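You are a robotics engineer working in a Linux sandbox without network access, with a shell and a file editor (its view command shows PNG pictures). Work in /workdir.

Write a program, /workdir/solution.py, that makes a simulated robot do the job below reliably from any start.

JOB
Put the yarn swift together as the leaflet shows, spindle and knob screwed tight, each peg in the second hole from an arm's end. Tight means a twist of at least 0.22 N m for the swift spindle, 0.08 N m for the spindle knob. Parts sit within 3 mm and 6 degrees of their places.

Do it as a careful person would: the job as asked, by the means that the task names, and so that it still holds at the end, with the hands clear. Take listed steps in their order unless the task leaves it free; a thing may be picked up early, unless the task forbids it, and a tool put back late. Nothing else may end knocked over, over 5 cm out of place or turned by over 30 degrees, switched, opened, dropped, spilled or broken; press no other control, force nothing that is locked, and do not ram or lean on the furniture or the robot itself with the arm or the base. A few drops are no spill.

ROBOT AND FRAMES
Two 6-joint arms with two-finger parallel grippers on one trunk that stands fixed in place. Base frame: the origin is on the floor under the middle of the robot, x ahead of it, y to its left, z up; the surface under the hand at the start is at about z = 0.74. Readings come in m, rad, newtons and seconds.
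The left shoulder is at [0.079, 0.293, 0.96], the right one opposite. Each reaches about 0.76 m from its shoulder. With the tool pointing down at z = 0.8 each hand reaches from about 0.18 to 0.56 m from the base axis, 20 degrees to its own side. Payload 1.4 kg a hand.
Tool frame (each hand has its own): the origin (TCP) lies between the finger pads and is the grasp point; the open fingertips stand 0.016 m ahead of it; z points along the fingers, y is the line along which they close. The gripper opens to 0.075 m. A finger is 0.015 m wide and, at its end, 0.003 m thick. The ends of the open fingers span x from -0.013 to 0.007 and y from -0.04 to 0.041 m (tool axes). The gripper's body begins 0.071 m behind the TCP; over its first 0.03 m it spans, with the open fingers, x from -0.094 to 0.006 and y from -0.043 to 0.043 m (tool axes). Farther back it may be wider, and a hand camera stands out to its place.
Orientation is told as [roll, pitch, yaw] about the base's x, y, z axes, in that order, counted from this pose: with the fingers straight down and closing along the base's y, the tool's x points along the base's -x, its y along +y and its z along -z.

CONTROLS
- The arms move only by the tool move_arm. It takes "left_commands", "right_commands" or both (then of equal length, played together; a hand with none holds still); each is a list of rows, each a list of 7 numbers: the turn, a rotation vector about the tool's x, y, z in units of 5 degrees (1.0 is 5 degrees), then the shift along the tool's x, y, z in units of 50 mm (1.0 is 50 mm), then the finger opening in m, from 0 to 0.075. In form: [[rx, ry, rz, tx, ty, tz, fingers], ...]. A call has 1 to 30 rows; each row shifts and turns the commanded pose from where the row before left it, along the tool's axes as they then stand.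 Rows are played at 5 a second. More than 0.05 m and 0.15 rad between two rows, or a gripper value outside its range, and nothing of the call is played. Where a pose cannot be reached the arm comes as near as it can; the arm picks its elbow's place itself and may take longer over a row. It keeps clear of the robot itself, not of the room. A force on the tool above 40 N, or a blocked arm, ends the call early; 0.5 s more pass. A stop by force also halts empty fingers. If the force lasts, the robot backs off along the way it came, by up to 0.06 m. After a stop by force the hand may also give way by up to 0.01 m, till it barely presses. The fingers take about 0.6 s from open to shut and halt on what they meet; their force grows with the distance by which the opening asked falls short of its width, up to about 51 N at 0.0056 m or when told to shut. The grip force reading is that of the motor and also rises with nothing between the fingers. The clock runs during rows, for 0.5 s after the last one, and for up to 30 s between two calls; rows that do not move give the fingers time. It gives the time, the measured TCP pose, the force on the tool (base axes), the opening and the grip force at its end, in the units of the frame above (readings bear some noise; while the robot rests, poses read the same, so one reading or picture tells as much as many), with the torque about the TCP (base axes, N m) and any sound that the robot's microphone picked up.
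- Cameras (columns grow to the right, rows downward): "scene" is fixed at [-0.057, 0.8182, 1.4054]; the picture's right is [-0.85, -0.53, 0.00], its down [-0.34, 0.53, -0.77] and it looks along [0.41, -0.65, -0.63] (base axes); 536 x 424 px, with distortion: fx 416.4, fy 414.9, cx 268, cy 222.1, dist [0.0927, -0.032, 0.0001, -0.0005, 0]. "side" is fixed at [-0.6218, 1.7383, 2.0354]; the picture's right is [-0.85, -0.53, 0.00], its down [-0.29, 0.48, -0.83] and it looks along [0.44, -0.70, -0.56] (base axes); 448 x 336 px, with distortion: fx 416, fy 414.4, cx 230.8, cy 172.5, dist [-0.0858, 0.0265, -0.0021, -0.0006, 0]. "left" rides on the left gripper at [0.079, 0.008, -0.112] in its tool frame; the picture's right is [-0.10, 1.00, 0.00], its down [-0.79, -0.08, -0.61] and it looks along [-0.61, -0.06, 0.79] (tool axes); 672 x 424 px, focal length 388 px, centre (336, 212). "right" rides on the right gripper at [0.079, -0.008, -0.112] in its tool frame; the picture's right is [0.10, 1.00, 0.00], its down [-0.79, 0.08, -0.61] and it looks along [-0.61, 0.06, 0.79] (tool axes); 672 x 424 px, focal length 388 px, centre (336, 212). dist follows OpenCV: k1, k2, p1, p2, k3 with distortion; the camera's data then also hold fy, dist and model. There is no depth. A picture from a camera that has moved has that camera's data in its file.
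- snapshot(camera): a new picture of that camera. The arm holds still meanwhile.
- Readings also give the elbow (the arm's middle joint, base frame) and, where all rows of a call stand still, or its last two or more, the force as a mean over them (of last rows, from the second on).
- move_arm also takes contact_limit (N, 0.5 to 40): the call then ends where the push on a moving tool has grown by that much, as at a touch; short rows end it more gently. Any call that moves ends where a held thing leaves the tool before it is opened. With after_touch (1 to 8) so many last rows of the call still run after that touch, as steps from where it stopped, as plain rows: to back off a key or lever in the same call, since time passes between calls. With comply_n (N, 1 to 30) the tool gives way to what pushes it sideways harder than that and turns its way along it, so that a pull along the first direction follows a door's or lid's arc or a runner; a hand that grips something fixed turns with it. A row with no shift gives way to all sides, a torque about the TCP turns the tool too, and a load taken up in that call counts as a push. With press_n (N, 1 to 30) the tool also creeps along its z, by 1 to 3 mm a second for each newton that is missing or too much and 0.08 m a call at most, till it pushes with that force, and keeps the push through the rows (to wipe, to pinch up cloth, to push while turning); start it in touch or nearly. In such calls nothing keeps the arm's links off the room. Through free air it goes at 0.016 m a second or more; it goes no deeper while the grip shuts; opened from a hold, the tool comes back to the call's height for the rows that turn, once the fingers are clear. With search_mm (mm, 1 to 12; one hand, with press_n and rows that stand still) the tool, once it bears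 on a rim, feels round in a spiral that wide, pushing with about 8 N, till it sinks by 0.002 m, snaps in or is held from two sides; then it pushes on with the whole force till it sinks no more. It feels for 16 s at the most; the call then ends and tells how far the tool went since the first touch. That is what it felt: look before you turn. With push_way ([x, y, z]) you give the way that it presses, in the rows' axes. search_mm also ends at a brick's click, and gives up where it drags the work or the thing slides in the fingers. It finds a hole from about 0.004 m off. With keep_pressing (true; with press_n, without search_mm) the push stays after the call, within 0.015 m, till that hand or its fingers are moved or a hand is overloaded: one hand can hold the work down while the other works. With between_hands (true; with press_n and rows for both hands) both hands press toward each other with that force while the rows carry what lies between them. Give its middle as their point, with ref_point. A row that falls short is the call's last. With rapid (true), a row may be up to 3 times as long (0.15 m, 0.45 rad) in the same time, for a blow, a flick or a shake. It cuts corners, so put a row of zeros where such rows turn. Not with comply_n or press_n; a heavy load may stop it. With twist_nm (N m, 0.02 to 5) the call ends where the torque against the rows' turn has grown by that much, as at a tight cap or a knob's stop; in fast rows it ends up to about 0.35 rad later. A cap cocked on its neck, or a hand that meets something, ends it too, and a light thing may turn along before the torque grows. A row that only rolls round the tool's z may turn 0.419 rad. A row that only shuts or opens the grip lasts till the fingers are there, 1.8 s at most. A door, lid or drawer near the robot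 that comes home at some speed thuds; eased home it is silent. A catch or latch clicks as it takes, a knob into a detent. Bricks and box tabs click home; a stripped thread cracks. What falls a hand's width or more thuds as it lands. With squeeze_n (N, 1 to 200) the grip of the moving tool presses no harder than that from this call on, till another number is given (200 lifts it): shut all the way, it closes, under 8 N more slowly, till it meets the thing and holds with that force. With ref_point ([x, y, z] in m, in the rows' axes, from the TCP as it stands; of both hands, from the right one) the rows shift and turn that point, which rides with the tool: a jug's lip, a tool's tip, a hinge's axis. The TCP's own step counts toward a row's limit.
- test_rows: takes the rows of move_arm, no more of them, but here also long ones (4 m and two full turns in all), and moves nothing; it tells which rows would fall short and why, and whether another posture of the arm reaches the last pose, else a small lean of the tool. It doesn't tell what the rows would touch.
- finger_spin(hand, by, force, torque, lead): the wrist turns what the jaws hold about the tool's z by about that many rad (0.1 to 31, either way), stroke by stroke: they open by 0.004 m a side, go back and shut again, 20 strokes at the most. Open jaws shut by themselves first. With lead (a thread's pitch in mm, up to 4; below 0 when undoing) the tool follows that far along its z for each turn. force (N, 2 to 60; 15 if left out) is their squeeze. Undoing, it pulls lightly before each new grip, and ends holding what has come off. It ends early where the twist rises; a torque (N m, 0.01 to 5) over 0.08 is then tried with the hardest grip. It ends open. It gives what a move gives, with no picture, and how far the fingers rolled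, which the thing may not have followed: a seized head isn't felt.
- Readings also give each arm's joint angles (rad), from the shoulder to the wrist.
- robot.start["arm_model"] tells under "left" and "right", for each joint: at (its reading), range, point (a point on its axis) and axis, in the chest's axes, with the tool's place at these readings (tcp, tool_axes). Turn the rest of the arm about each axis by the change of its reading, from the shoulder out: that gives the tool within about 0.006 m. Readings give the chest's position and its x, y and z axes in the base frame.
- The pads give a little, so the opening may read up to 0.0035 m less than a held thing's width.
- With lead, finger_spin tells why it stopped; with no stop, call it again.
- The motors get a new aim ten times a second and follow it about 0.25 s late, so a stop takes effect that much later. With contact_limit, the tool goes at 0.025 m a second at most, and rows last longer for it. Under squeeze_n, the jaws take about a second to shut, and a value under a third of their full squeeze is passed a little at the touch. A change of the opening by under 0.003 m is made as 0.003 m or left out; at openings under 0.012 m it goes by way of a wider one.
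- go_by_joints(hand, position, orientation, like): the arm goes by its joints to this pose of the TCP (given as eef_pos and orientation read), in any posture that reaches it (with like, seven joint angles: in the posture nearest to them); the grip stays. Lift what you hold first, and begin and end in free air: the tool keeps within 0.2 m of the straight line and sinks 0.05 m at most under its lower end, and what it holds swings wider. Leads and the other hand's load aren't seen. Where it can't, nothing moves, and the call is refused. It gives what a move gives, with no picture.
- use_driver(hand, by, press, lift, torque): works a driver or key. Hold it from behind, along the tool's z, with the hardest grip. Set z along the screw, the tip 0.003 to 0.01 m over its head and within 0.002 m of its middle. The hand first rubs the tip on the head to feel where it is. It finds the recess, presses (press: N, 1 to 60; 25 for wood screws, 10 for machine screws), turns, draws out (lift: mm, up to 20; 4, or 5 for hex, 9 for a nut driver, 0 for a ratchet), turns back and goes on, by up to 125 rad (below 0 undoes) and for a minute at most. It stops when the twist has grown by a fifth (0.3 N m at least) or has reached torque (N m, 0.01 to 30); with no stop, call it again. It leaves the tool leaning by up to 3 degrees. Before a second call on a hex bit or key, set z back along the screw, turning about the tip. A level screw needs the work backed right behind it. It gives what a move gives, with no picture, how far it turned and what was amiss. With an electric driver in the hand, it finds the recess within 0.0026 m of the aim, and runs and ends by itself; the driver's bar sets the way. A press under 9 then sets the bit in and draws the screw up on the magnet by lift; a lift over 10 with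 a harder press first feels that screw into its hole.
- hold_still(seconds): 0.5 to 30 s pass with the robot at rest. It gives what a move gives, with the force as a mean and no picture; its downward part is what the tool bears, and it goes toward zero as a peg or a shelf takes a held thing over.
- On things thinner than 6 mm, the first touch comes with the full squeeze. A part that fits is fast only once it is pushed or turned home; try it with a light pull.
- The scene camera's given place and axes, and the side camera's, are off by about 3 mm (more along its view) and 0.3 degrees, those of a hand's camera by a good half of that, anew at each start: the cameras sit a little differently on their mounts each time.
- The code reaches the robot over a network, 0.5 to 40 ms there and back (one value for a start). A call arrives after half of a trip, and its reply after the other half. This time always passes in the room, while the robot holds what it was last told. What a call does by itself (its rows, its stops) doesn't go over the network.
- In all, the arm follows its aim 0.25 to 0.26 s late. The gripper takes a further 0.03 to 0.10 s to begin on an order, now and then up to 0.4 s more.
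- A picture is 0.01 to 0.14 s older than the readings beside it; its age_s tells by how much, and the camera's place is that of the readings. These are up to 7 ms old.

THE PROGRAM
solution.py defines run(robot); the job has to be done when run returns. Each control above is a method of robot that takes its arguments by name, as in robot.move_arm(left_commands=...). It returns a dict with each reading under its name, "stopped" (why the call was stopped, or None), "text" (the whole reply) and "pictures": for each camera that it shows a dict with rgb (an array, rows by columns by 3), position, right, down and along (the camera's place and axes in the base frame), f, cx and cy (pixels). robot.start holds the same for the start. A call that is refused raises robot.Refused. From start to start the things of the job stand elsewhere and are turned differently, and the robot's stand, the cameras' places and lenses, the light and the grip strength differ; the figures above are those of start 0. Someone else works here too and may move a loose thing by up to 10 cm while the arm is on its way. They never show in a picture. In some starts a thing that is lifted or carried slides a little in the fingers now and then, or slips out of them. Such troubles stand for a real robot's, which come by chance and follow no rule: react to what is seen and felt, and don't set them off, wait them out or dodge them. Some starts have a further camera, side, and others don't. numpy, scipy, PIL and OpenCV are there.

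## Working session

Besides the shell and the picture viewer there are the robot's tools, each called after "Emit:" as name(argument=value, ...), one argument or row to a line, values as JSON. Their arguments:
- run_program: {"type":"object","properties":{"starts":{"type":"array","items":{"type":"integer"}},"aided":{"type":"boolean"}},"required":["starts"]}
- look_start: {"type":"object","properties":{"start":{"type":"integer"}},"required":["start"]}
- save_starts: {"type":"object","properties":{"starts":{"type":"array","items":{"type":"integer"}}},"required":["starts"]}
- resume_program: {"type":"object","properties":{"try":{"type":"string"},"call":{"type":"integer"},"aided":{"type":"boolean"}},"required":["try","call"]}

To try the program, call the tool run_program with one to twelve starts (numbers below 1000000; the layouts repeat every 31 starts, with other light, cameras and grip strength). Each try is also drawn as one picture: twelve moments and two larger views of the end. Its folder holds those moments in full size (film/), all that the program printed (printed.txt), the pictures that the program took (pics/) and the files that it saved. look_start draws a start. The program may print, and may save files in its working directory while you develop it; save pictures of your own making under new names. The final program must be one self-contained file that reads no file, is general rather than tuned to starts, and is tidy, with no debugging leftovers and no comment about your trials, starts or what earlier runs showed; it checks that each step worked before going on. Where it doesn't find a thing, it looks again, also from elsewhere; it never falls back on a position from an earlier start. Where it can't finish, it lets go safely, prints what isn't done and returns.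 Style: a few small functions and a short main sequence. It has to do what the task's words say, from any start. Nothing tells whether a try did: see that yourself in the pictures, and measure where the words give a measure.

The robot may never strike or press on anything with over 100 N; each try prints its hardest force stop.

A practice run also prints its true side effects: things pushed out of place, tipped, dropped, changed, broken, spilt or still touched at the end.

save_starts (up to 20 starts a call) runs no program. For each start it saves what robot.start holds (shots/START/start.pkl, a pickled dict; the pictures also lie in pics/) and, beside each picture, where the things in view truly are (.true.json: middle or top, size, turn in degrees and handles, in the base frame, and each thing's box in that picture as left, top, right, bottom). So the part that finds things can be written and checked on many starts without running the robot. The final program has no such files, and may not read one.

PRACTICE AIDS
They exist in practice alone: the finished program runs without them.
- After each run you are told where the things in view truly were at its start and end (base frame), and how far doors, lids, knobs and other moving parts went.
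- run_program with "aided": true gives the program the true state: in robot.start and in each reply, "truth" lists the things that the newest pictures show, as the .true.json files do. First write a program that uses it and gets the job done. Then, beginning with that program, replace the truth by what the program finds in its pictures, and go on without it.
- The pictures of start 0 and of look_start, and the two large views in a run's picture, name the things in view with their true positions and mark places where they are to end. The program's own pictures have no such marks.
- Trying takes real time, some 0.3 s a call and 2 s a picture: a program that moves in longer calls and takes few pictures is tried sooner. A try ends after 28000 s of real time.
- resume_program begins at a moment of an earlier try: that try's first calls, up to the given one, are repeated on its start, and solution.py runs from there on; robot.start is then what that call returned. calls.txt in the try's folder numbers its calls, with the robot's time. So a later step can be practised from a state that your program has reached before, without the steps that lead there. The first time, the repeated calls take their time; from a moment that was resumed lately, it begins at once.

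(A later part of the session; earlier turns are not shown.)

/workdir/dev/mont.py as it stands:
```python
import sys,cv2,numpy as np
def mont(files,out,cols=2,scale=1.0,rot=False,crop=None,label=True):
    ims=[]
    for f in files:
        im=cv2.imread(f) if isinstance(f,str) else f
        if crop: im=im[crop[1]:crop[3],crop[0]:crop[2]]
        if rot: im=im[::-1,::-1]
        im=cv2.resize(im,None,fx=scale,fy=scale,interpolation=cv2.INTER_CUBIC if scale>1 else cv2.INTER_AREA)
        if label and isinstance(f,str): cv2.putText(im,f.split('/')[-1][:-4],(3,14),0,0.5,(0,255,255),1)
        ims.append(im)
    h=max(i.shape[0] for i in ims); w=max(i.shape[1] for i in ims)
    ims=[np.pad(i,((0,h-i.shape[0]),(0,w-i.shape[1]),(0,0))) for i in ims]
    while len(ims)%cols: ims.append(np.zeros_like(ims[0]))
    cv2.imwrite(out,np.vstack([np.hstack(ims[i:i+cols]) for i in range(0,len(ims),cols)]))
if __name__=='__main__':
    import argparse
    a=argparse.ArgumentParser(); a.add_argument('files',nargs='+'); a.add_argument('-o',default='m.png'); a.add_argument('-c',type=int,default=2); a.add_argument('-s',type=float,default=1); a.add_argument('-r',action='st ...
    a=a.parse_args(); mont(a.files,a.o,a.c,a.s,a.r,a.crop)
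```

```bash
cd /workdir && cat src/f_hand.py src/h_plan.py
```

```text
# ---------------------------------------------------------------- hands

OPEN = 0.075
BUMP = 11.0  # N, more than the joints' friction shows in free air
ARM_ERRORS = [0.03] * 5 + [0.07] + [0.03] * 4 + [0.006] * 3 + [0.012] * 2 + [0.005] * 3
WOBBLE = np.array([0.0006] * 3 + [0.0026] * 3)
MOST_LAG = np.array([0.01] * 3 + [0.04] * 3)


class Arm(Thing):
    """The tool's pose by its reading, with the joints' offsets and sag and the errors of the base and the tool."""

    def __init__(self, sign):
        super().__init__("arm", local=np.zeros(len(ARM_ERRORS)))
        self.sign, self.read, self.cache = sign, None, None

    def true(self, read, errors=None):
        e = self.local if errors is None else errors
        q = inverse(self.sign, read)
        T, joints = forward(self.sign, q)
        out = np.array([np.cos(q[0]), -self.sign * np.sin(q[0]), 0])
        load = np.r_[(joints[:3] - T[:3, 3]) @ out, (joints[3] - T[:3, 3]) @ np.cross(Z, out)]
        T = forward(self.sign, q + e[:6] + np.r_[0, e[6:10] * load, 0])[0] @ inv(T) @ read @ pose(e[15:])
        return moved(T, e[10:13], np.r_[e[13:15], 0], shoulder(self.sign))

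    def note(self, read):
        self.read, self.cache = read, {}

    @property
    def T(self):
        if "T" not in self.cache:
            self.cache["T"] = self.true(self.read)
        return self.cache["T"]

    def nudge(self, step):
        self.local = self.local + step
        self.cache.pop("T", None)

    def own_slope(self):
        if "slope" not in self.cache:
            steps = self.local + 1e-5 * np.eye(len(self.local))
            self.cache["slope"] = np.column_stack([gap(self.T, self.true(self.read, e)) / 1e-5 for e in steps])
        return self.cache["slope"]


def line(A, B, stride, turn=0.14):
    """The poses of the rows that lead straight from A to B."""
    d = gap(A, B)
    count = int(np.ceil(max(norm(d[:3]) / stride, norm(d[3:]) / min(turn, 9 * stride), 1e-3)))
    return [between(A, B, (i + 1) / count) for i in range(count)]


class Trouble(Exception):
    """A step did not go as planned."""


class Hand(Thing):
    """A gripper with its camera. It is told true poses, and works out the readings that go with them."""

    def __init__(self, robot, side, belief):
        self.robot, self.belief, self.sign = robot, belief, 1 if side == "left" else -1
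        self.arm = belief.enter(Arm(self.sign), ARM_ERRORS)
        super().__init__(side, carrier=self.arm)
        belief.enter(self, WOBBLE)
        self.grip, self.held, self.aligned, self.mishaps = OPEN, None, False, []
        self.note(robot.start)
        self.command, self.lag = self.arm.read, np.zeros(6)
        mount = inv(self.arm.read) @ stated_pose(robot.start["pictures"][side])
        self.camera = belief.enter(Thing("camera", local=mount, carrier=self), [0.002] * 3 + [0.003] * 3)

    def note(self, reply):
        R = Rotation.from_euler("xyz", reply[self.name + "_orientation"]).as_matrix() @ DOWN
        read = pose(reply[self.name + "_eef_pos"], R)
        if self.arm.read is not None:
            keep = np.exp(-norm(gap(self.arm.read, read) * [8, 8, 8, 2, 2, 2]) - 0.02)
            self.local = between(np.eye(4), self.local, keep)
            self.belief.loosen(self, WOBBLE * np.sqrt(1 - keep ** 2), keep)
            self.belief.loosen(self.arm, np.multiply(ARM_ERRORS, 0.02 * np.sqrt(1 - keep)))
        self.arm.note(read)
        self.reply, self.force = reply, np.array(reply[self.name + "_contact_force"])
        self.opening = reply[self.name + "_opening"]
        self.shape = gripper(round(self.opening * 500) * 2)

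    def picture(self):
        return View(self.robot.snapshot(camera=self.name)["pictures"][self.name], self.camera)

    def reading(self, T):
        """The reading at which the tool truly is at T."""
        read = T
        for _ in range(4):
            d = gap(self.arm.true(read) @ self.local, T)
            read = moved(read, d[:3], d[3:])
        return read

    def pushing(self, T, force, point):
        """The command under which the tool, held at T, pushes with that force at that point."""
        return sprung(self.sign, self.reading(T), np.r_[force, np.cross(point - T[:3, 3], force)])

    def joints(self, poses):
        """The joint readings, roughly, for true poses of the tool."""
        return inverse(self.sign, poses) - self.arm.local[:6]

    def play(self, path, grip=None, **options):
        """Set the fingers if a grip is given; then go through these readings, one a row, commanding ahead by the lag."""
        aims = [self.command]
        if grip is not None:
            self.grip, aims = grip, aims * 2
        for T in path:
            wanted = moved(T, self.lag[:3], self.lag[3:])
            aim = clamped(self.sign, wanted)
            if norm(gap(aim, wanted)[:3]) > 0.02:
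                raise Trouble(f"the {self.name} arm does not reach that far")
            aims += line(aims[-1], aim, 0.049, 0.44 if "rapid" in options else 0.14)
        for first in range(0, len(aims) - 1, 30):
            part = aims[first:first + 31]
            steps = [inv(A) @ B for A, B in zip(part, part[1:])]
            rows = [[*map(float, np.r_[np.degrees(rotvec(d)) / 5, d[:3, 3] / 0.05]), self.grip] for d in steps]
            self.note(self.robot.move_arm(**{self.name + "_commands": rows}, **options))
            self.command = part[-1]
            stopped = self.reply["stopped"]
            if stopped or "out of reach" in self.reply["text"] or norm(gap(self.command, self.arm.read)[:3]) > 0.06:
                self.rest()
                raise Trouble(f"the {self.name} arm was stopped: {stopped or 'it fell short'}")
            if self.held and self.opening < 0.003:
                raise Trouble(f"the {self.held.name} has slipped out")

    def rest(self):
        """Take the load off the arm: its command becomes the pose that it has."""
        here = {"position": "_eef_pos", "orientation": "_orientation", "like": "_joint angles"}
        self.command, self.lag = self.arm.read, np.zeros(6)
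        self.note(self.robot.go_by_joints(hand=self.name, **{key: self.reply[self.name + v] for key, v in here.items()}))

    def trim(self):
        """Make up, from now on, for what friction and load keep the tool behind its command in free air."""
        self.lag = np.clip(gap(self.arm.read, self.command), -MOST_LAG, MOST_LAG)

    def go(self, *poses, stride=0.02):
        path = [self.arm.read]
        for T in poses:
            path += line(path[-1], self.reading(T), stride)
        self.play(path[1:])

    def settle(self, T, within, tries=3):
        """Go to T in free air, and correct till it is that near."""
        for _ in range(tries):
            d = gap(self.T, T)
            if max(norm(d[:2]), abs(d[2]) / 2, norm(d[3:]) / 12) < within:
                break
            if norm(self.force) > BUMP:
                raise Trouble(f"the {self.name} hand has met something")
            self.trim()
            self.go(T)

    def fingers(self, opening):
        self.grip = float(np.clip(opening, 0, OPEN))
        self.play([self.arm.read])


# ---------------------------------------------------------------- room to move, and ways to hold things

CELL, CORNER = 0.002, np.array([-0.1, -0.8])
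MARGINS = (-0.004, 0.002, 0.005, 0.01, 0.02)
LAST_RESORT = 20.0
CROWDING = np.array([np.inf, LAST_RESORT, 2.0, 0.6, 0.15, 0.0])
JOINT_MARGINS = np.array([0.1, 0.1, 0.25, 0.06, 0.1, 0.12])


class Relief:
    """The height of the things on the table, cell by cell, grown by each of the margins."""

    def __init__(self, things):
        top = np.zeros((550, 850), np.float32)
        pieces = [apply(thing.T, corners) for thing in things for _, corners in thing.shape.hulls]
        for corners in sorted(pieces, key=lambda corners: corners[:, 2].max()):
            cv2.fillConvexPoly(top, cv2.convexHull(self.cells(corners)[:, ::-1].copy()), corners[:, 2].max())
        discs = [cv2.getStructuringElement(cv2.MORPH_ELLIPSE, (2 * round(max(m, 0) / CELL) + 1,) * 2) for m in MARGINS]
        self.tops = np.dstack([np.maximum(cv2.dilate(top, disc) + m, TABLE - 0.001 + min(m, 0))
                               for m, disc in zip(MARGINS, discs)])

    @staticmethod
    def cells(points):
        return np.clip(np.round((points[..., :2] - CORNER) / CELL), 0, [549, 849]).astype(np.int32)

    def crowding(self, poses, points):
        """For each pose, the cost of how near these points come to anything."""
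        points = spread_out(poses, points)
        cells = self.cells(points)
        return CROWDING[(points[..., 2:] > self.tops[cells[..., 0], cells[..., 1]]).all(1).sum(1)]


STAND_RELIEF = Relief([Thing("stand", STAND)])


def strain(hand, poses):
    """For each pose of the tool, the cost of how near the joints are to their ends."""
    q = hand.joints(poses)
    spare = np.minimum(q - LIMITS[:, 0], LIMITS[:, 1] - q) / JOINT_MARGINS
    least = spare.min(-1)
    return (1.5 / np.maximum(spare, 1) ** 2).sum(-1) + np.where(least > 1, 0, np.where(least > 0.4, LAST_RESORT, np.inf))


def hand_skin(opening):
    return gripper(round(opening * 500) * 2).skin


def cost(hand, poses, relief, opening):
    """For each pose of the tool, how awkward it is; infinite if it is out of reach or in something's way."""
    total = strain(hand, poses)
    reached = np.isfinite(total)
    total[reached] += relief.crowding(poses[reached], hand_skin(opening))
    return total


class Grip(NamedTuple):
    """How a kind of part is held."""
    width: float
    depth: float  # how far ahead of the TCP the fingers pinch it
    floor: float  # the fingertips stay above this z of the part
    pitch: float  # the lean of the hand that shows its fit best
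    steep: float  # beyond this lean the camera shows its fit poorly
    aim: float = 0.0  # mm by which its hole lies farther ahead than the camera makes it seem
    offsets: tuple = (0.0,)  # places along a bar
    necks: tuple = ()  # other places along its axis, with their widths


class Way(NamedTuple):
    """One way to hold a part: the hand faces by the yaw, leans forward by the pitch and sideways by the lean."""
    yaw: float
    pitch: float
    offset: float
    width: float
    lean: float = 0.0

    @property
    def opening(self):
        return self.width + (0.013 if self.lean else 0.02)


FOOT_GRIP = Grip(0.044, 0.004, -0.007, 0.25, 0.7, offsets=(0, 0.037, 0.05, -0.05, 0.075, -0.075))
ARM_GRIP = Grip(0.032, 0.008, -0.005, 0.25, 0.7, 0.8, (0, 0.031, 0.045, -0.045, 0.07, -0.07, 0.1, -0.1))
GRIPS = {"lower foot": FOOT_GRIP, "upper foot": FOOT_GRIP, "lower arm": ARM_GRIP, "upper arm": ARM_GRIP,
         "spindle": Grip(0.034, 0.003, -0.021, 0.15, 0.35, necks=((-0.012, 0.034), (0.027, 0.008), (-0.039, 0.008))),
         "ring": Grip(0.03, 0.011, -0.0035, 0.15, 0.55, -0.5),
         "knob": Grip(0.03, 0.006, -0.0075, 0.0, 0.7),
         "peg": Grip(0.0156, 0.002, 0.026, 0.15, 0.55, necks=((0.003, 0.012),))}
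PITCHES = (-0.3, 0, 0.15, 0.3, 0.45, 0.6, 0.75, 0.9)
TURNS = np.arange(24) * np.pi / 12


def tool_at(yaw, pitch):
    return rot(Z * yaw) @ rot(-Y * pitch) @ DOWN


def ways_to_hold(thing):
    """Every way to hold the thing as it lies or stands."""
    grip, product = GRIPS[thing.name], itertools.product

    def clear(way):
        return not thing.shape.contains(apply(inv(thing.T) @ grasp(thing, way), hand_skin(way.width + 0.006)))

    if is_bar(thing):
        return [Way(*way) for way in product((0, np.pi), PITCHES, grip.offsets, [grip.width], (0, -0.18, 0.18))]
    if lies(thing):
        ways = [Way(yaw, pitch, *neck) for yaw, pitch, neck in product((0, np.pi), np.arange(-0.9, 0.91, 0.1), grip.necks)]
        return [way._replace(lean=lean) for way in filter(clear, ways) for lean in (0, -0.2, 0.2, -0.4, 0.4)]
    ways = [Way(0, pitch, 0, grip.width) for pitch in PITCHES]
    if thing.name == "peg":
        ways += filter(clear, [Way(0, pitch, *grip.necks[0]) for pitch in PITCHES[-3:]])
    return [way._replace(yaw=yaw) for way in ways for yaw in TURNS]


def grasp(thing, way):
    """The pose of the tool for one of those ways."""
    grip, T, yaw = GRIPS[thing.name], thing.T, way.yaw
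    depth = 0.009 if way.width < grip.width else grip.depth
    below = (0.016 - depth) * np.cos(way.pitch) + 0.007 * abs(np.sin(way.pitch))
    below += (0.015 if is_bar(thing) else way.opening / 2) * abs(way.lean)
    yaw += heading(T[:3, 0]) if is_bar(thing) else heading(T[:3, 2]) if lies(thing) else 0
    along = np.cos(yaw) * X + np.sin(yaw) * Y
    if lies(thing) or way.width < grip.width:
        pinch = apply(T, Z * way.offset)
        pinch[2] = max(pinch[2], TABLE + 0.002 + below)
    else:
        pinch = apply(T, Z * (grip.floor + below)) + way.offset * unit(along - T[:3, 2] * (along @ T[:3, 2]))
    R = rot(along * way.lean) @ tool_at(yaw, way.pitch)
    return pose(pinch - R[:, 2] * depth, R)


def before(T):
    """Where the tool waits and looks before a grasp at T."""
    return raised(T @ pose(-0.025 * Z), 0.025)


def variants(thing, T):
    """The poses in which the thing looks the same as at T."""
    return np.array([T @ pose(R=rot(Z * turn)) for turn in ((0, np.pi) if is_bar(thing) else TURNS)])


def clockwise_runs(costs):
    """For each of the turns, how many that are not ruled out follow each other clockwise from it."""
    return np.array([np.argmin(np.r_[np.roll(costs[::-1] < LAST_RESORT, i + 1), False]) for i in range(len(costs))])


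def blindness(thing, hold, camera):
    """The cost of a hold that puts the part's tenon at the picture's rim, or hides it behind the part."""
    seen = inv(hold @ camera.local)
    tip = unit(apply(seen, Z * thing.shape.skin[:, 2].min()))
    return 50 * max(-tip[1] / tip[2] - 0.44, 0) + 20 * max(0.42 - np.arccos(abs(tip @ seen[:3, 2])), 0)


def delivery(hand, thing, hold, goal, rise, relief):
    """For each variant of the goal, the cost of setting the thing there from above. The hold is the tool in its frame."""
    poses = variants(thing, goal) @ hold
    above = poses + rise * np.outer([0, 0, 1, 0], [0, 0, 0, 1])
    pitch, grip = np.arctan2(-poses[:, 2, 0], -poses[:, 2, 2]), GRIPS[thing.name]
    total = strain(hand, above) / 2 + 1.5 * np.abs(pitch - grip.pitch) + 8 * np.abs(poses[:, 2, 1])
    if is_bar(thing) and rise > 0.03:
        total += 300 * max(abs(hold[0, 3]) - 0.048, 0)
    if goal[2, 3] > TABLE + 0.05 and thing.name == "peg":
        total += blindness(thing, hold, hand.camera)
    if goal[2, 3] > TABLE + 0.02:
        total += 5 * np.maximum(pitch - grip.steep, 0) + 25 * np.maximum(0.85 - hand.joints(poses)[:, 2], 0)
    reached = np.isfinite(total)
    total[reached] += cost(hand, poses[reached], relief, grip.width + 0.012)
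    if thing.name == "knob" and goal[2, 3] > TABLE + 0.05:
        total += 0.5 * np.maximum(14 - clockwise_runs(total), 0)
    return total


def dislike(thing, way):
    if is_bar(thing):
        return 15 * abs(way.offset) + (way.offset < 0) + 15 * abs(way.lean)
    return 4 * abs(way.lean) + 2 * (way.width < 0.01)


def pickups(hands, thing, relief):
    """The ways in which the hands can get hold of the thing: cost, hand and way."""
    found = []
    for opening, group in itertools.groupby(sorted(ways_to_hold(thing), key=lambda way: way.opening), lambda way: way.opening):
        ways = list(group)
        poses = np.array([grasp(thing, way) for way in ways])
        waits = np.array([before(T) for T in poses])
        for hand in hands:
            total = cost(hand, poses, relief, opening) + cost(hand, waits, relief, opening) / 3
            total += [dislike(thing, way) for way in ways]
            total += 0.15 * np.abs(hand.joints(waits) - hand.joints(hand.T)).max(1)
            for T in hand.mishaps:
                total += 3 * (np.linalg.norm((poses - T)[:, :3] * [1, 1, 1, 25], axis=(1, 2)) < 0.7)
            found += [(value, hand, way) for value, way in zip(total, ways) if np.isfinite(value)]
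    return sorted(found, key=lambda option: option[0])


def overhang(thing):
    """The shift that draws the thing out from under the robot's stand."""
    points = apply(thing.T, thing.shape.skin)
    return X * np.max(0.18 - points[np.abs(points[:, 1]) < 0.44, 0], initial=0)


def near_stand(hand, T, opening):
    """The robot keeps its hands off its stand by their readings, wherever they truly are."""
    return 0 if T[0, 3] > 0.36 else 10 * min(STAND_RELIEF.crowding(hand.reading(T)[None], hand_skin(opening))[0], 1)


def plan_move(options, thing, goal, rise, relief):
    """Of these pickups, the cheapest one that also takes the thing to the goal: cost, hand and way."""
    best, known = (np.inf, None, None), {}
    if relief.crowding(moved(thing.T, 0.04 * Z + overhang(thing))[None], thing.shape.skin) >= LAST_RESORT:
        return best
    for value, hand, way in options:
        if value >= best[0]:
            break
        key = (hand, way[1:4]) if not is_bar(thing) and not lies(thing) else (hand, way[:4])
        if key not in known:
            known[key] = delivery(hand, thing, inv(thing.T) @ grasp(thing, way._replace(lean=0)), goal, rise, relief).min()
        if value + known[key] < best[0]:
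            total = value + known[key] + near_stand(hand, grasp(thing, way), way.opening)
            best = min(best, (total, hand, way), key=lambda plan: plan[0])
    return best


def within_reach(hand, read):
    """This reading, drawn towards the arm's base or away from it till the arm can get there."""
    out = unit((read[:3, 3] - shoulder(hand.sign)) * [1, 1, 0])
    for shift in sorted(np.arange(-0.25, 0.1, 0.01), key=abs):
        if slack(inverse(hand.sign, moved(read, out * shift))) > 0.04:
            return moved(read, out * shift)
    return clamped(hand.sign, read, 0.05)


def crossing(hand, tops, bow):
    """Readings that lead from one pose to the other by the joints, which bow out by that much on the way."""
    qa, qb = inverse(hand.sign, np.array(tops))
    shares = np.linspace(0, 1, int(((np.abs(qb - qa) + 1.3 * np.abs(bow)) * [1.2, 1.2, 1, 1, 1, 1]).max() / 0.115) + 2)
    q = qa + np.outer(shares, qb - qa) + np.outer(np.sin(np.pi * shares), bow)
    return [forward(hand.sign, joints)[0] for joints in q] if slack(q).min() > 0.02 else []


def route(hand, goal, relief):
    """Readings that lead to the goal, or as near as the arm gets: up, across as low as is safe, and down."""
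    points = hand.shape.skin
    if hand.held:
        points = np.vstack([points, apply(hand.held.local, hand.held.shape.skin)])
    ends = (hand.arm.read, within_reach(hand, hand.reading(goal)))
    errors = (inv(hand.arm.read) @ hand.T, inv(hand.reading(goal)) @ goal)
    lowest = [apply(T, points)[:, 2].min() for T in (hand.T, goal)]
    best, bows = (np.inf, None), np.outer((0, -0.3, 0.3), (0, 1, -1.2, 0.2, 0, 0))
    for _ in range(12):
        for height, bow in itertools.product((0.765, 0.79, 0.82, 0.85, 0.88, 0.91, 0.94), bows):
            tops = [within_reach(hand, raised(T, max(height - low, 0))) for T, low in zip(ends, lowest)]
            if across := crossing(hand, tops, bow):
                path = line(ends[0], tops[0], 0.03)[:-1] + across + line(tops[1], ends[1], 0.025)
                dense = np.array([between(A, B, k) @ between(*errors, i / len(across))
                                  for i, (A, B) in enumerate(zip(across, across[1:])) for k in (0.33, 0.67, 1)])
                on_way = np.minimum(*[np.linalg.norm(dense[:, :3, 3] - T[:3, 3], axis=1) for T in (hand.T, goal)]) > 0.03
                crowding = relief.crowding(dense, points)
                if crowding.max() < LAST_RESORT:
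                    best = min(best, (8 * (crowding * on_way).max() + 0.05 * len(path), path), key=lambda option: option[0])
        if best[1]:
            return best[1]
        bows = bows * [0, 1, 1, 1, 0, 0] * 0.8 + RANDOM.normal(0, [0.2, 0.1, 0.1, 0.1, 0, 0.6], bows.shape)
    raise Trouble(f"the {hand.name} hand finds no clear way")
```

```bash
cd /workdir && cat src/c_belief.py && cat dev/build.sh dev/final.sh dev/x.sh dev/fakes.sh && ls dev && ls runs | tail -14
```

```text
# ---------------------------------------------------------------- where things are believed to be

class Thing:
    """Something with a pose. It stands in the room, or it rides on a carrier: a hand or another part."""

    def __init__(self, name, shape=None, local=np.eye(4), carrier=None):
        self.name, self.shape, self.local, self.carrier = name, shape, local, carrier
        self.slot = None

    @property
    def T(self):
        return self.carrier.T @ self.local if self.carrier else self.local

    @property
    def p(self):
        return self.T[:3, 3]

    @property
    def chain(self):
        """The thing, its carrier, and so on."""
        return [self] + (self.carrier.chain if self.carrier else [])

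    def nudge(self, step):
        self.local = moved(self.local, step[:3], step[3:])

    def own_slope(self):
        return both(self.carrier.T if self.carrier else np.eye(3))


ROOM = Thing("room")


def both(T):
    """T's axes, for a shift and a turn together."""
    return np.kron(np.eye(2), T[:3, :3])


def lever(arm):
    """Carries a small shift and turn over to a point at that arm."""
    return np.block([[np.eye(3), np.cross(arm, np.eye(3))], [np.zeros((3, 3)), np.eye(3)]])


class Belief:
    """One Kalman filter for the errors of the arms, the cameras and the parts."""

    def __init__(self):
        self.P, self.members = np.zeros((0, 0)), []

    def enter(self, thing, spread):
        thing.slot = slice(len(self.P), len(self.P) + len(spread))
        self.P = block_diag(self.P, np.diag(np.square(spread)))
        self.members.append(thing)
        return thing

    def slope(self, thing, other=None):
        """How the thing's pose, as seen from the other, follows the estimated numbers."""
        H = lever(thing.p - thing.carrier.p) @ self.slope(thing.carrier) if thing.carrier else np.zeros((6, len(self.P)))
        if thing.slot:
            H[:, thing.slot] += thing.own_slope()
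        return H - lever(thing.p - other.p) @ self.slope(other) if other else H

    def doubt(self, thing, other):
        G = self.slope(thing, other)
        return G @ self.P @ G.T

    def loosen(self, thing, spread, keep=1.0):
        """Add doubt about the thing's pose on its carrier, keeping that share of what was known."""
        self.P[thing.slot] *= keep
        self.P[:, thing.slot] *= keep
        spread = np.diag(spread) if np.ndim(spread) == 1 else np.asarray(spread)
        self.P[thing.slot, thing.slot] += spread.T @ spread

    def put(self, thing, local, spread, carrier=None):
        thing.local, thing.carrier = local, carrier
        self.loosen(thing, spread, keep=0.0)

    def hand_over(self, thing, carrier):
        """From now on the thing rides on this carrier, or on none."""
        base, F = carrier or ROOM, np.eye(len(self.P))
        F[thing.slot] = both(base.T).T @ self.slope(thing, base)
        self.P = F @ self.P @ F.T
        thing.local, thing.carrier = inv(base.T) @ thing.T, carrier

    def surprise(self, thing, other, T, information):
        """How unlikely it is that the thing is found at T: the square of that many standard deviations."""
        step = gap(thing.T, T)
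        return step @ np.linalg.solve(np.eye(6) + information @ self.doubt(thing, other), information @ step)

    def observe(self, thing, other, T, information):
        """Take in that the thing is at T, as seen from the other."""
        S = self.doubt(thing, other)
        step = S @ np.linalg.solve(np.eye(6) + information @ S, information @ gap(thing.T, T))
        wanted = inv(other.T) @ moved(thing.T, step[:3], step[3:])
        for _ in range(3):
            G = self.slope(thing, other)
            S = G @ self.P @ G.T + 1e-10 * np.eye(6)
            step = self.P @ G.T @ np.linalg.solve(S, gap(thing.T, other.T @ wanted))
            for member in self.members:
                member.nudge(step[member.slot])
        self.P -= self.P @ G.T @ np.linalg.solve(np.eye(6) + information @ S, information) @ G @ self.P
        self.P = (self.P + self.P.T) / 2

    def pin(self, thing, other, local, spread):
        """Take in that the thing has this pose on the other, within a spread along the other's axes."""
        self.observe(thing, other, other.T @ local, both(other.T) @ np.diag(1 / np.square(spread)) @ both(other.T).T)

#!/bin/bash
# usage: dev/build.sh files... : dev build of solution.py
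cd /workdir; cat src/[a-y]_*.py dev/dv.py dev/hooks.py "$@" > solution.py; python3 -m py_compile solution.py
#!/bin/bash
# the self-contained build of solution.py
cd /workdir; cat src/[a-y]_*.py | grep -v '#D$' | cat -s | python3 -c "
import sys,re
s=sys.stdin.read()
s=re.sub(r'\n+(?=(def |class |@functools|# -----))',lambda m:'\n\n\n',s)
s=re.sub(r'(@functools.cache)\n+',r'\1\n',s)
sys.stdout.write(s)" > solution.py; python3 -m py_compile solution.py; wc solution.py
#!/bin/bash
# usage: dev/x.sh <<'E' ... E : runs a snippet after all sources + helpers
cd /workdir; f=$(mktemp /tmp/xXXXX.py); cat src/[a-y]_*.py dev/dv.py - > $f; OMP_NUM_THREADS=1 OPENBLAS_NUM_THREADS=1 python3 $f "$@"
#!/bin/bash
cd /workdir; dev/build.sh; printf '%s\n' "$@" | OMP_NUM_THREADS=1 OPENBLAS_NUM_THREADS=1 xargs -P2 -I{} sh -c 'python3 dev/fake.py {} > /tmp/fake{}.out 2>&1'
for s in "$@"; do tail -4 /tmp/fake$s.out; grep "${PAT:-PLAN\|TROUB\|site\|UNRE}" /tmp/fake_start$s/log.txt; done
__pycache__
base0.py
bias.py
build.sh
dettest.py
dv.py
ed.py
fake.py
fakes.sh
final.sh
hooks.py
kin.py
lay.py
layouts.pkl
lg.sh
lk.sh
mont.py
multi.sh
part.py
pegs.py
pegs2.py
pk.py
plantest.py
pp.py
replay.py
resid.py
show.sh
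sm.sh
st.py
t_det.py
t_det2.py
t_pick.py
tr.sh
x.sh
034_start326
034_start328
035_start342
035_start343
035_start346
035_start354
035_start355
035_start360
035_start362
035_start363
035_start364
035_start367
035_start370
035_start371
```

```bash
cd /workdir && cat dev/dv.py | head -150; cat dev/hooks.py | head -80
```

```text
# development helpers (exec'd after the sources)
import pickle,sys,time,json,io,os,glob
sys.path.insert(0,'/workdir/dev')
from mont import mont
np.set_printoptions(suppress=True,linewidth=200,precision=2)
NAMES={'lower swift foot':'lower foot','upper swift foot':'upper foot','bearing ring':'ring','yarn peg':'peg','swift spindle':'spindle','spindle knob':'knob','peg block':'block'}
def shape_of(n):
    return {'lower foot':LOWER_FOOT,'upper foot':UPPER_FOOT,'ring':RING,'lower arm':LOWER_ARM,'upper arm':UPPER_ARM,'peg':PEG,'spindle':SPINDLE,'knob':KNOB,'block':BLOCK}.get(n)
def truth_things(truth):
    out=[]
    for t in truth:
        n=t['name']
        if 'size' not in t or n=='leaflet': continue
        n=NAMES.get(n) or ('upper arm' if t['tilt']>90 else 'lower arm')
        R=rot(Z*np.radians(t['yaw']))
        if n=='spindle' and t['tilt']>20: R=R@rot(Y*np.radians(t['tilt']))
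        out.append(Thing(n,shape_of(n),pose(t['centre'],R)))
    return out
def draw(view,things,scale=2,gamma=1.0,spacing=4.0,only=None):
    im=(255*(np.clip(view.rgb,0,255)[:,:,::-1]/255)**gamma).astype(np.uint8)
    im=cv2.resize(im,None,fx=scale,fy=scale,interpolation=cv2.INTER_CUBIC)
    for t in only or things:
        if not len(t.shape.edges): continue
        rows,nr,ol=view.edges(t,[o for o in things if o is not t],spacing)
        if not len(rows): continue
        px=view.project(apply(t.T,rows[:,:3])); off,w=view.probe(px,nr,ol,rows[:,12]==HOLE,4)
        for u,o,k in zip(px,off,w):
            c=(0,255,0) if abs(o)<1.5 and k>.25 else (0,0,255)
            q=(u+0.5)*scale-0.5
            cv2.circle(im,(int(round(q[0]*8)),int(round(q[1]*8))),8 if scale>1.5 else 5,c,-1,cv2.LINE_AA,3)
    return im
def Tof(read,side):
    return pose(read[side+'_eef_pos'],Rotation.from_euler('xyz',read[side+'_orientation']).as_matrix()@DOWN)
def fmt(d): return '%s mm %s deg'%((np.asarray(d[:3])*1000).round(1),np.degrees(d[3:]).round(1))
class _P(pickle.Pickler):
    def persistent_id(s,o):
        if hasattr(o,'_is_robot'): return 'robot'
        if isinstance(o,Shape) and len(o.edges)==0 and len(o.hulls)==8: return ('gripper',round(o.hulls[4][1][:,1].max()*-2000))
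        if isinstance(o,(type,Shape,Thing)):
            for k,v in globals().items():
                if v is o and (k.isupper() or isinstance(o,type) and o.__module__==Shape.__module__): return k
def dumps(o):
    f=io.BytesIO(); _P(f).dump(o); return f.getvalue()
def loads(b,robot=None):
    u=pickle.Unpickler(io.BytesIO(b)); u.persistent_load=lambda k: robot if k=='robot' else gripper(k[1]) if isinstance(k,tuple) else globals()[k]; return u.load()
def load_looks(run):
    L=[];f=open(sorted(glob.glob('/workdir/runs/%s*'%run))[0]+'/looks.pkl','rb')
    while True:
        try: L.append(pickle.load(f))
        except EOFError: return L
def scene_of(l):
    v=View(dict(l['pic'],rgb=cv2.imdecode(l['pic']['png'],1)),Thing('c',local=l['cam']))
    return v,[Thing(n,shape_of(n),T) for n,T in l['things'] if shape_of(n)]+[Thing('h',gripper(round(o*500)*2),T) for T,o in l['hands']]
def get_looks(run,idx):
    f=open(sorted(glob.glob('/workdir/runs/%s'%run)+glob.glob('/workdir/runs/%s_*'%run))[0]+'/looks.pkl','rb'); out={}
    for i in range(max(idx)+1):
        l=pickle.load(f)
        if i in idx: out[i]=l
    return [out[i] for i in idx]
def overlay(l,sc,label='',crop=None,raw=False):
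    v,th=scene_of(l)
    if raw: v.rgb=cv2.imdecode(l['pic']['png'],1); th=[]
    im=draw(v,th,sc,float(os.environ.get('GAMMA',0.85)))[::-1,::-1]
    if crop: a,b,c,d=[int(int(x)*sc) for x in crop]; im=im[b:d,a:c]
    im=np.ascontiguousarray(im); cv2.putText(im,label,(3,16),0,0.55,(0,255,255),1); return im
class _R:
    _is_robot=True
def replay(l,verbose=True):
    """re-run Bench.look on a recorded state"""
    B=loads(l['state'],_R()); h=B.hands[l['side']=='right']
    h.picture=lambda: View(dict(l['pic'],rgb=cv2.imdecode(l['pic']['png'],1)),h.camera)
    return B,h
# development hooks: logging, checkpoints
LOG=open('log.txt','w')
exec(open('/workdir/dev/lay.py').read())
def P(*a): print(*a,file=LOG); LOG.flush()
TMAX=1300 if 'fake' not in os.getcwd() else 1e9
class Rob:
    _is_robot=True
    def __init__(s,r,n=0): s.r=r; s.start=r.start; s.n=n; s.Refused=r.Refused; s.truth=r.start.get('truth'); s.npic=0; s.t=r.start.get('time_s',0)
    def __getattr__(s,name):
        f=getattr(s.r,name)
        def g(**kw):
            try: o=f(**kw)
            except s.Refused as e:
                P('   REFUSED',name,e); raise
            if name!='test_rows': s.n+=1
            s.truth=o.get('truth',s.truth); s.t=o.get('time_s',s.t)
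            if s.t>TMAX: raise RuntimeError('dev abort')
            if name=='snapshot': s.last_pic=o['pictures'][kw['camera']]; s.npic+=1; return o
            side=kw.get('hand') or ('left' if 'left_commands' in kw or 'right_commands' not in kw else 'right')
            opt={k:(round(v,3) if isinstance(v,float) else v) for k,v in kw.items() if 'commands' not in k and k!='hand'}
            extra=[l for l in o['text'].split('\n') if not l.startswith(('time_s','left_e','right_e','left_o','right_o','left_c','right_c','left_f','right_f','left_g','right_g','left_j','right_j','chest','left joints','right joints','truth'))]
            if side+'_eef_pos' in o:
                P('   #%d %.1fs'%(s.n,s.t),side[0],name if name!='move_arm' else '%dr'%len(kw[side+'_commands']),opt or '',o[side+'_eef_pos'],'F',o[side+'_contact_force'],'M',o[side+'_ft_torque'],'g %.4f %.0f'%(o[side+'_opening'],o[side+'_gripper_force']),' | '.join(extra)[:400])
            else: P('   ',name,o['text'][:400])
            return o
        return g
LOOKS=[]
_sight=Bench.sight
def sight(self,view,thing,others):
    T0=inv(view.camera.T)@thing.T; r=_sight(self,view,thing,others)
    d=gap(view.camera.T@T0,thing.T)
    self.note=getattr(self,'note',[])+['%s%s'%(thing.name.replace('lower ','L').replace('upper ','U'),('(%.0f,%.0f,%.0f|%.1f)'%(*d[:3]*1000,np.degrees(norm(d[3:]))) if norm(d[:3])>.001 or norm(d[3:])>.01 else '') if r else {False:'!',None:'.'}[r])]
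    return r
Bench.sight=sight
_look=Bench.look
def look(self,hand,*a,**k):
    self.note=[]; self.view=None; state=dumps(self); r=_look(self,hand,*a,**k)
    P(' look %d'%len(LOOKS),hand.name,' '.join(self.note))
    pic=self.robot.last_pic; cam=getattr(hand,'camera',hand)
    LOOKS.append(dict(state=state,n=self.robot.n,pic=dict(pic,rgb=None,png=cv2.imencode('.png',np.asarray(pic['rgb'],np.uint8))[1]),cam=cam.T,things=[(t.name,t.T) for t in self.things],hands=[(h.T,h.opening) for h in self.hands],truth=self.robot.truth,side=hand.name))
    with open('looks.pkl','ab') as f: pickle.dump(LOOKS[-1],f); LOOKS[-1]=None
    return r
Bench.look=look
_find=Bench.find
def find(self,view,thing):
    _find(self,view,thing)
    if thing not in self.lost: P('   found',thing.name,thing.p.round(3).tolist(),'lying' if lies(thing) else '')
Bench.find=find
def checkpoint(B,name,**extra):
    P('== checkpoint',name,'call',B.robot.n,'t %.0f'%B.robot.t)
    open('cp_%s.pkl'%name,'wb').write(dumps((B,B.robot.n,extra)))
def restore(robot,path):
    r=Rob(robot); B,r.n,extra=loads(open(path,'rb').read(),r); return B
def versus(B,*names):
    for u in truth_things(B.robot.truth or []):
        c=[t for t in B.things if t.name==u.name or 'arm' in t.name and 'arm' in u.name]
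        if c and (not names or u.name in names):
            t=min(c,key=lambda t:norm(t.p-u.p)); P('    truth',u.name,u.p.round(3).tolist(),'y%.0f est y%.0f'%(np.degrees(heading(u.T[:3,0])),np.degrees(heading(t.T[:3,0]))),'est-true',((t.p-u.p)*1000).round(1))
def NOTE(B,tag,t,T,mouth=0):
    d=gap(T@pose(Z*mouth),t.T@pose(Z*mouth)); tr=[u for u in truth_things(B.robot.truth or []) if u.name==t.name or 'arm' in t.name and 'arm' in u.name]
    u=min(tr,key=lambda u:norm(u.p-t.p)) if tr else None
    P('>>',t.name,tag,'off',(d[:3]*1000).round(1),'tilt',np.degrees(swing(T[:3,2],t.T[:3,2]))[:2].round(1),'yaw %.1f'%wrap(np.degrees(d[5]),180) if t.shape.radius>.12 else '', 'true %s y%.0f est-true %s'%(u.p.round(3).tolist(),np.degrees(heading(u.T[:3,0])),((t.p-u.p)*1000).round(1)) if u else '')
START=int(os.getcwd().split('start')[-1]) if 'start' in os.getcwd() else 0
```

```bash
cd /workdir && for d in runs/034_* runs/035_*; do echo "$d: $(grep -h 'lap2\|fit upper foot' $d/log.txt | sed 's/.*>> //' | cut -c1-44 | head -8 | tr '\n' '|')"; done
```

```text
runs/034_start219: fit upper foot left 0.29 [ 0.44  0.66  1.85 |lap2 [  0.9  -0.  -21.4]|
runs/034_start310: fit upper foot left 0.3 [ 0.4   0.61  1.95  |lap2 [  1.3   0.2 -11. ]|lap2 [  0.8   0.1 -21.5]|
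runs/034_start312: fit upper foot left 0.44 [0.13 0.53 2.08 0.4|fit upper foot left 0.29 [ 0.27  0.53  2.07 |lap2 [  0.4   0.3 -20.5]|
runs/034_start313: fit upper foot left 0.3 [ 0.33  0.79  1.61  |lap2 [  0.8  -0.  -20.9]|
runs/034_start315: fit upper foot left 0.29 [ 0.2   0.68  1.82 |lap2 [  0.3  -0.2 -20.6]|
runs/034_start317: fit upper foot left 0.3 [ 0.57  0.71  1.74  |lap2 [  0.2   0.1 -20.3]|
runs/034_start319: fit upper foot left 0.3 [-0.08  0.54  2.05  |lap2 [  0.3  -0.  -20.6]|
runs/034_start321: fit upper foot left 0.3 [ 0.63  0.73  1.71  |lap2 [  0.5   0.3 -21.1]|
runs/034_start322: fit upper foot left 0.3 [ 0.42  0.66  1.86  |lap2 [  0.7   0.  -21.4]|
runs/034_start324: fit upper foot left 0.29 [ 0.7   0.81  1.59 |lap2 [ -0.2   0.1 -19.9]|
runs/034_start326: fit upper foot left 0.45 [ 0.45  0.69  1.8  |lap2 [  0.8  -0.  -21.3]|
runs/034_start328: fit upper foot left 0.3 [ 0.46  0.57  2.    |lap2 [  0.9   0.1 -10.5]|lap2 [  0.8   0.1 -20.4]|
runs/035_start342: fit upper foot left 0.3 [0.46 0.74 1.7  0.47|lap2 [  0.7   0.2 -18.8]|
runs/035_start343: fit upper foot left 0.29 [ 0.46  0.63  1.89 |lap2 [  0.7  -0.1 -21.1]|
runs/035_start346: fit upper foot left 0.29 [ 0.36  0.76  1.67 |lap2 [ -0.1   0.1 -20.3]|
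runs/035_start354: fit upper foot left 0.3 [ 0.22  0.68  1.83  |lap2 [  0.7  -0.1 -21.2]|
runs/035_start355: fit upper foot left 0.3 [ 0.66  0.86  1.51  |lap2 [  0.4   0.1 -20.7]|
runs/035_start360: fit upper foot left 0.3 [0.26 0.7  1.81 0.35|lap2 [  0.8  -0.3 -21.4]|
runs/035_start362: fit upper foot left 0.3 [ 0.59  0.69  1.79  |lap2 [ 1.9  4.2 -9.6]|lap2 [  0.5   0.3 -21.1]|
runs/035_start363: fit upper foot left 0.3 [0.12 0.55 2.07 0.19|lap2 [  1.    0.5 -10.7]|lap2 [  1.    0.1 -11.1]|lap2 [  1.1   0.8 -11.3]|lap2 [  0.9   2.8 -10.6]|fit upper foot left 0.3 [0.11 0.51 2.13 0.15|lap2 [  1.   -0.3 -10.9]|lap2 [  1.1   0.2 -10.9]|
runs/035_start364: 
runs/035_start367: fit upper foot left 0.3 [ 0.03  0.56  2.04  |
runs/035_start370: fit upper foot left 0.3 [ 0.41  0.59  1.98  |lap2 [ -0.2   0.3 -19.8]|
runs/035_start371: fit upper foot left 0.3 [0.15 0.72 1.72 0.63|lap2 [  0.7   0.2 -18.8]|
```

```bash
cd /workdir && cat dev/part.py; cat dev/ed.py; cat src/e_vision.py | sed -n 1,207p
```

```text
import sys,re,glob
name=sys.argv[1]
for d in sorted(g for r in sys.argv[2:] for g in glob.glob('/workdir/runs/%s*/log.txt'%r)):
    out=None;L=0
    for l in open(d):
        l=re.sub(r' +',' ',l).replace('[ ','[').replace(' ]',']').strip()
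        m=re.match(r'look (\d+)',l)
        if m: L=int(m[1])
        m=re.match(r'PLAN (.*?) [\d.]+ (\w)\w+ \[\S+ (\S+) (\S+)',l)
        if m or l.startswith('== checkpoint step'):
            if out: print(out)
            out='%s:%d %s p%s o%s'%(d.split('/')[-2].replace('_start','/'),L,m[2],m[3],m[4]) if m and m[1]==name else None
        if out is None: continue
        f=lambda s:[float(x) for x in s.split()]
        m=re.match(r'>> (feel|then|home) \[(.*?)\]',l)
        if m:
            p=tuple(f(m[2])); out+={'feel':' F','then':' (%.1f,%.1f,%.1f)'%p,'home':'h[%.1f,%.1f,%.0f]'%p}[m[1]]
        if l.startswith('TROUBLE'): out+=' <%s>'%l[-12:]
    if out: print(out)
def sub(f,a,b,n=1):
    f=f if '/' in f else [g for g in __import__('glob').glob('/workdir/src/%s_*.py'%f)][0]
    s=open(f).read(); assert s.count(a)>=1,(f,a); open(f,'w').write(s.replace(a,b) if n==0 else s.replace(a,b,n))
def between(f,a,b,new):
    f=f if '/' in f else [g for g in __import__('glob').glob('/workdir/src/%s_*.py'%f)][0]
    s=open(f).read(); i=s.index(a); j=s.index(b,i) if b else len(s); open(f,'w').write(s[:i]+new+s[j:])

# ---------------------------------------------------------------- pictures

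BLUE, WOOD, BROWN, RED, WHITE = range(5)
STEP = 0.004
PLAN = np.dstack(np.meshgrid(np.arange(0.1, 0.86, STEP), np.arange(-0.5, 0.86, STEP), indexing="ij"))


def sample(image, pixels):
    pixels = np.asarray(pixels, np.float32)
    flat = pixels.reshape(-1, 2)
    flat = np.resize(flat, (len(flat) // 1000 + 1, 1000, 2))
    values = cv2.remap(image, flat, None, cv2.INTER_LINEAR, borderMode=cv2.BORDER_REPLICATE)
    return values.reshape((-1,) + image.shape[2:])[:pixels[..., 0].size].reshape(pixels.shape[:-1] + image.shape[2:])


def warmth(rgb):
    """Above zero for wood, below it for the blue table."""
    return (rgb[..., 0] - rgb[..., 2]) / (rgb[..., 0] + rgb[..., 2] + 12)


def ramp(values, low, high):
    return np.clip((values - low) / (high - low), 0, 1).astype(np.float32)


def stated_pose(picture):
    axes = np.column_stack([picture[k] for k in ("right", "down", "along")])
    return pose(picture["position"], Rotation.from_matrix(axes).as_matrix())


class View:
    """A picture, freed of distortion, with its camera (x right, y down, z along)."""

    def __init__(self, picture, camera):
        self.camera = camera
        self.f = np.array([picture["f"], picture.get("fy", picture["f"])])
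        self.centre = np.array([picture["cx"], picture["cy"]]) - 0.5
        rgb = np.asarray(picture["rgb"], np.float32)
        if "dist" in picture:
            K = np.array([[self.f[0], 0, self.centre[0]], [0, self.f[1], self.centre[1]], [0, 0, 1]])
            rgb = cv2.undistort(rgb, K, np.asarray(picture["dist"], float))
        self.rgb = cv2.GaussianBlur(rgb, (0, 0), 0.7)
        self.soft = cv2.GaussianBlur(rgb, (0, 0), 1.6)
        self.size = np.array(rgb.shape[1::-1])

    def project(self, points):
        local = apply(inv(self.camera.T), points)
        return local[..., :2] / np.maximum(local[..., 2:], 1e-3) * self.f + self.centre

    def shows(self, pixels, rim=4):
        return ((pixels > rim) & (pixels < self.size - 1 - rim)).all(-1)

    def colours(self):
        """How much each pixel looks like table, light wood, dark wood, red and white, judged against the table's blue."""
        logs, blue = np.log(self.rgb + 4), warmth(self.rgb) < -0.08
        r, g, b = np.moveaxis(logs - (np.median(logs[blue], 0) if blue.any() else 5), 2, 0)
        warm, red = ramp(r - b, 0.4, 0.6), ramp(r - g, 0.7, 0.95)
        table = ramp(r - b, 0.18, 0.08) * ramp(g, -0.9, -0.6)
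        light, dark = warm * (1 - red) * ramp(g, -0.6, -0.3), warm * (1 - red) * ramp(g, -0.15, -0.4)
        white = ramp(r - b, 0.08, 0.16) * (1 - warm) * ramp(r, 0.1, 0.25)
        return np.dstack([table, light, dark, red, white])

    def from_above(self, image, z):
        """The image laid on the level plane at that height, cell by cell."""
        pixels = self.project(np.dstack([PLAN, np.full(PLAN.shape[:2], z)]))
        return sample(image, pixels) * self.shows(pixels)

    def hidden(self, points, thing, margin):
        """Which of the points lie behind the thing, grown by a margin."""
        back = inv(thing.T)
        eye = apply(back, self.camera.p)
        rays = apply(back, points) - eye
        behind = np.zeros(len(points), bool)
        near = np.flatnonzero(np.linalg.norm(np.cross(unit(rays), eye), axis=1) < thing.shape.radius + 0.003)
        for planes, _ in thing.shape.hulls if len(near) else []:
            rate = rays[near] @ planes[:, :3].T
            cut = (margin - planes[:, :3] @ eye - planes[:, 3]) / np.where(np.abs(rate) < 1e-12, 1e-12, rate)
            enter, leave = np.where(rate < 0, cut, 0).max(1), np.where(rate >= 0, cut, 1).min(1)
            behind[near] |= (enter > 0) & (enter < np.minimum(leave, 1 - (8 * margin + 0.001 if margin > 0 else 0)))
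        return behind

    def edges(self, thing, others, spacing=4.0):
        """The edges of the thing that this picture should show: their rows, outward normals, and which are outline."""
        rows, T = thing.shape.edges, thing.T
        sight = unit(apply(inv(T), self.camera.p) - rows[:, :3])
        facing = np.c_[(sight * rows[:, 6:9]).sum(1), (sight * rows[:, 9:12]).sum(1)]
        hole = rows[:, 12] == HOLE
        outline = ((facing[:, 0] > 0) != (facing[:, 1] > 0)) & ~hole
        keep = outline | ((rows[:, 12] == SHARP) & (facing.min(1) > 0.1)) | (hole & (facing[:, 0] > 0.3))
        rows, outline, hole, sight = rows[keep], outline[keep], hole[keep], sight[keep]
        corner = rows[:, 6:9] + rows[:, 9:12]
        rim = unit(np.cross(sight, rows[:, 3:6]))
        rim = np.where(outline[:, None], rim * np.sign((rim * corner).sum(1, keepdims=True)), unit(corner))
        corners = apply(T, rows[:, :3])
        rows[:, :3] += rows[:, 14:15] * (rim - corner)
        points = apply(T, rows[:, :3])
        pixels = self.project(points)
        along = self.project(points + rows[:, 3:6] @ T[:3, :3].T * rows[:, 13:14]) - pixels
        normals = unit(along) @ [[0, 1], [-1, 0]]
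        outward = np.where(hole[:, None], rows[:, 9:12], corner) @ T[:3, :3].T
        normals *= np.where(((self.project(points + outward * 1e-3) - pixels) * normals).sum(1) < 0, -1, 1)[:, None]
        shown = self.shows(pixels)
        run = np.cumsum(np.linalg.norm(along, axis=1) * shown * np.where(hole, 2, 1)) // spacing
        keep = np.flatnonzero(shown & (np.diff(run, prepend=-1) > 0))
        for other in [thing] + others:
            if len(keep):
                keep = keep[~self.hidden(corners[keep], other, -0.0003 if other is thing else other.shape.margin)]
        return rows[keep], normals[keep], outline[keep]

    def probe(self, pixels, normals, outline, holes, reach):
        """How far along its normal each model edge is from the likeliest edge in the picture, and how strong that is."""
        steps = np.arange(-reach - 3, reach + 4)
        line = pixels[:, None] + normals[:, None] * steps[:, None]
        side = (normals @ [[0, 1], [-1, 0]])[:, None] * np.where(holes, 0.5, 1.3)[:, None, None]
        rgb = sum(sample(self.rgb, line + side * k) for k in (-1, 0, 1)) / 3
        slope = (rgb[:, 4:-2] - rgb[:, 2:-4]) / 2
        to_table = np.clip((warmth(rgb[:, :-6]) - warmth(rgb[:, 6:])) / 0.2, 0, 1)
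        strength = np.sqrt((slope ** 2).mean(2))
        bluer = np.maximum(slope[..., 2] - slope[..., 0], 0)
        strength = np.where(outline[:, None], 0.5 * strength + to_table * bluer, strength)
        strength = np.where(holes[:, None], np.maximum(slope[..., :2].mean(2), 0), strength)
        middle = strength[:, 1:-1]
        peaks = np.where((middle >= strength[:, :-2]) & (middle > strength[:, 2:]), middle, 0)
        best = (np.minimum(peaks, 40) * np.exp(-1.2 * (steps[4:-4] / reach) ** 2)).argmax(1)
        i = np.arange(len(best))
        low, top, high = strength[i, best], strength[i, best + 1], strength[i, best + 2]
        offset = steps[4:-4][best] + np.clip(0.5 * (high - low) / np.maximum(2 * top - low - high, 1e-6), -0.5, 0.5)
        return offset, np.clip((peaks[i, best] * np.sqrt(100 / np.clip(rgb.mean((1, 2)), 30, 100)) - 2) / 8, 0, 1)

    def flow(self, thing, rows):
        """The pixels of these edge points, and how they move as the thing shifts and turns."""
        points = apply(thing.T, rows[:, :3])
        pixels = self.project(points)
        shift = np.stack([(self.project(points + axis * 1e-5) - pixels) / 1e-5 for axis in np.eye(3)], 2)
        return pixels, np.concatenate([shift, np.cross((points - thing.p)[:, None], shift)], 2)

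    def search(self, thing, edges, doubt):
        """The step, within the doubt, that lays the thing's edges best on those of the picture."""
        rows, normals, outline = edges
        pixels, flow = self.flow(thing, rows)
        root = np.linalg.cholesky(doubt + 1e-12 * np.eye(6))
        J = np.einsum("pi,pik->pk", normals, flow) @ root
        worth = np.sqrt(np.einsum("pi,ij,pj->p", J, np.linalg.inv(J.T @ J + 50 * np.eye(6)), J))
        picked = np.searchsorted(np.cumsum(worth) / worth.sum(), (np.arange(120) + 0.5) / 120)
        pixels, flow, normals, outline, holes = (part[picked] for part in (pixels, flow, normals, outline, rows[:, 12] == HOLE))
        _, sizes, ways = np.linalg.svd((flow @ root).reshape(-1, 6) / np.sqrt(len(picked)), full_matrices=False)
        counts = np.round(np.minimum(3 * sizes[:4] / 2.5, [14, 12, 5, 2])).astype(int)
        if counts[0] < 2:
            return np.zeros(6)
        grid = np.array(list(itertools.product(*[np.linspace(-3, 3, 2 * n + 1) if n > 1 else [0] for n in counts])))
        grid = grid[np.linalg.norm(grid, axis=1) < 3.3]
        steps = grid @ ways[:4] @ root.T
        places = pixels + np.einsum("pik,sk->spi", flow, steps)
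        inside, outside = sample(self.soft, places - 2.5 * normals), sample(self.soft, places + 2.5 * normals)
        contrast = np.where(holes, (outside - inside).mean(2), np.abs(inside - outside).mean(2))
        score = 0.6 * np.clip(contrast / 40, 0, 1) + outline * np.clip((warmth(inside) - warmth(outside)) / 0.25, 0, 1)
        return steps[(score.mean(1) - 0.01 * (grid ** 2).sum(1)).argmax()]

    def fit(self, thing, others, doubt):
        """Where this picture shows the thing, starting from where it is believed to be."""
        trial = Thing(thing.name, thing.shape, thing.T)
        edges = self.edges(trial, others)
        if len(edges[0]) < 12:
            return None
        total = self.search(trial, edges, doubt)
        range_error = np.r_[thing.p - self.camera.p, 0, 0, 0] * 0.0007 / thing.shape.radius
        model_error = MODEL_ERROR + np.outer(range_error, range_error)
        for reach in (8, 6, 4, 3, 3):
            trial.local = moved(thing.T, total[:3], total[3:])
            rows, normals, outline = self.edges(trial, others)
            if len(rows) < 12:
                return None
            pixels, flow = self.flow(trial, rows)
            coarse = np.hypot(1, rows[:, 15:] * self.f[0] / norm(trial.p - self.camera.p) / 1.2)
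            J = np.einsum("pi,pik->pk", normals / coarse, flow)
            offset, weight = self.probe(pixels, normals * coarse, outline, rows[:, 12] == HOLE, reach)
            step = np.zeros(6)
            for scale in np.array([0.6, 0.4, 0.25, 0.2]) * reach:
                w = weight / (1 + ((offset - J @ step) / scale) ** 2) ** 2 / 1.5 ** 2
                information = J.T @ (J * w[:, None])
                cap = np.linalg.inv(np.eye(6) + information @ model_error)
                pull = cap @ (J.T @ (w * offset) + information @ total)
                information = cap @ information
                step = doubt @ np.linalg.solve(np.eye(6) + information @ doubt, pull) - total
            total = total + step
        met = (np.abs(offset - J @ step) < 1.5) & (weight > 0.25)
        known = 4 * np.linalg.inv(doubt + LEEWAY)
        weakest = eigh(J[met].T @ J[met] + known, J.T @ J + known, eigvals_only=True)[0]
        share = np.average(met, weights=1 + 2 * (outline | (rows[:, 12] == HOLE)))
        return Sighting(moved(thing.T, total[:3], total[3:]), information, share, weakest, len(met))


class Sighting(NamedTuple):
    """A fitted pose, with the share of the edges that were met: in all, and in the least supported direction."""
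    T: np.ndarray
    information: np.ndarray
    met: float
    weakest: float
    count: int

    @property
    def quality(self):
        return self.met + 0.5 * min(self.weakest, 0.6) - 0.3


MODEL_ERROR = np.diag(np.square([0.00015] * 3 + [0.001] * 3))
LEEWAY = np.diag(np.square([0.0015] * 3 + [0.008] * 3))
```

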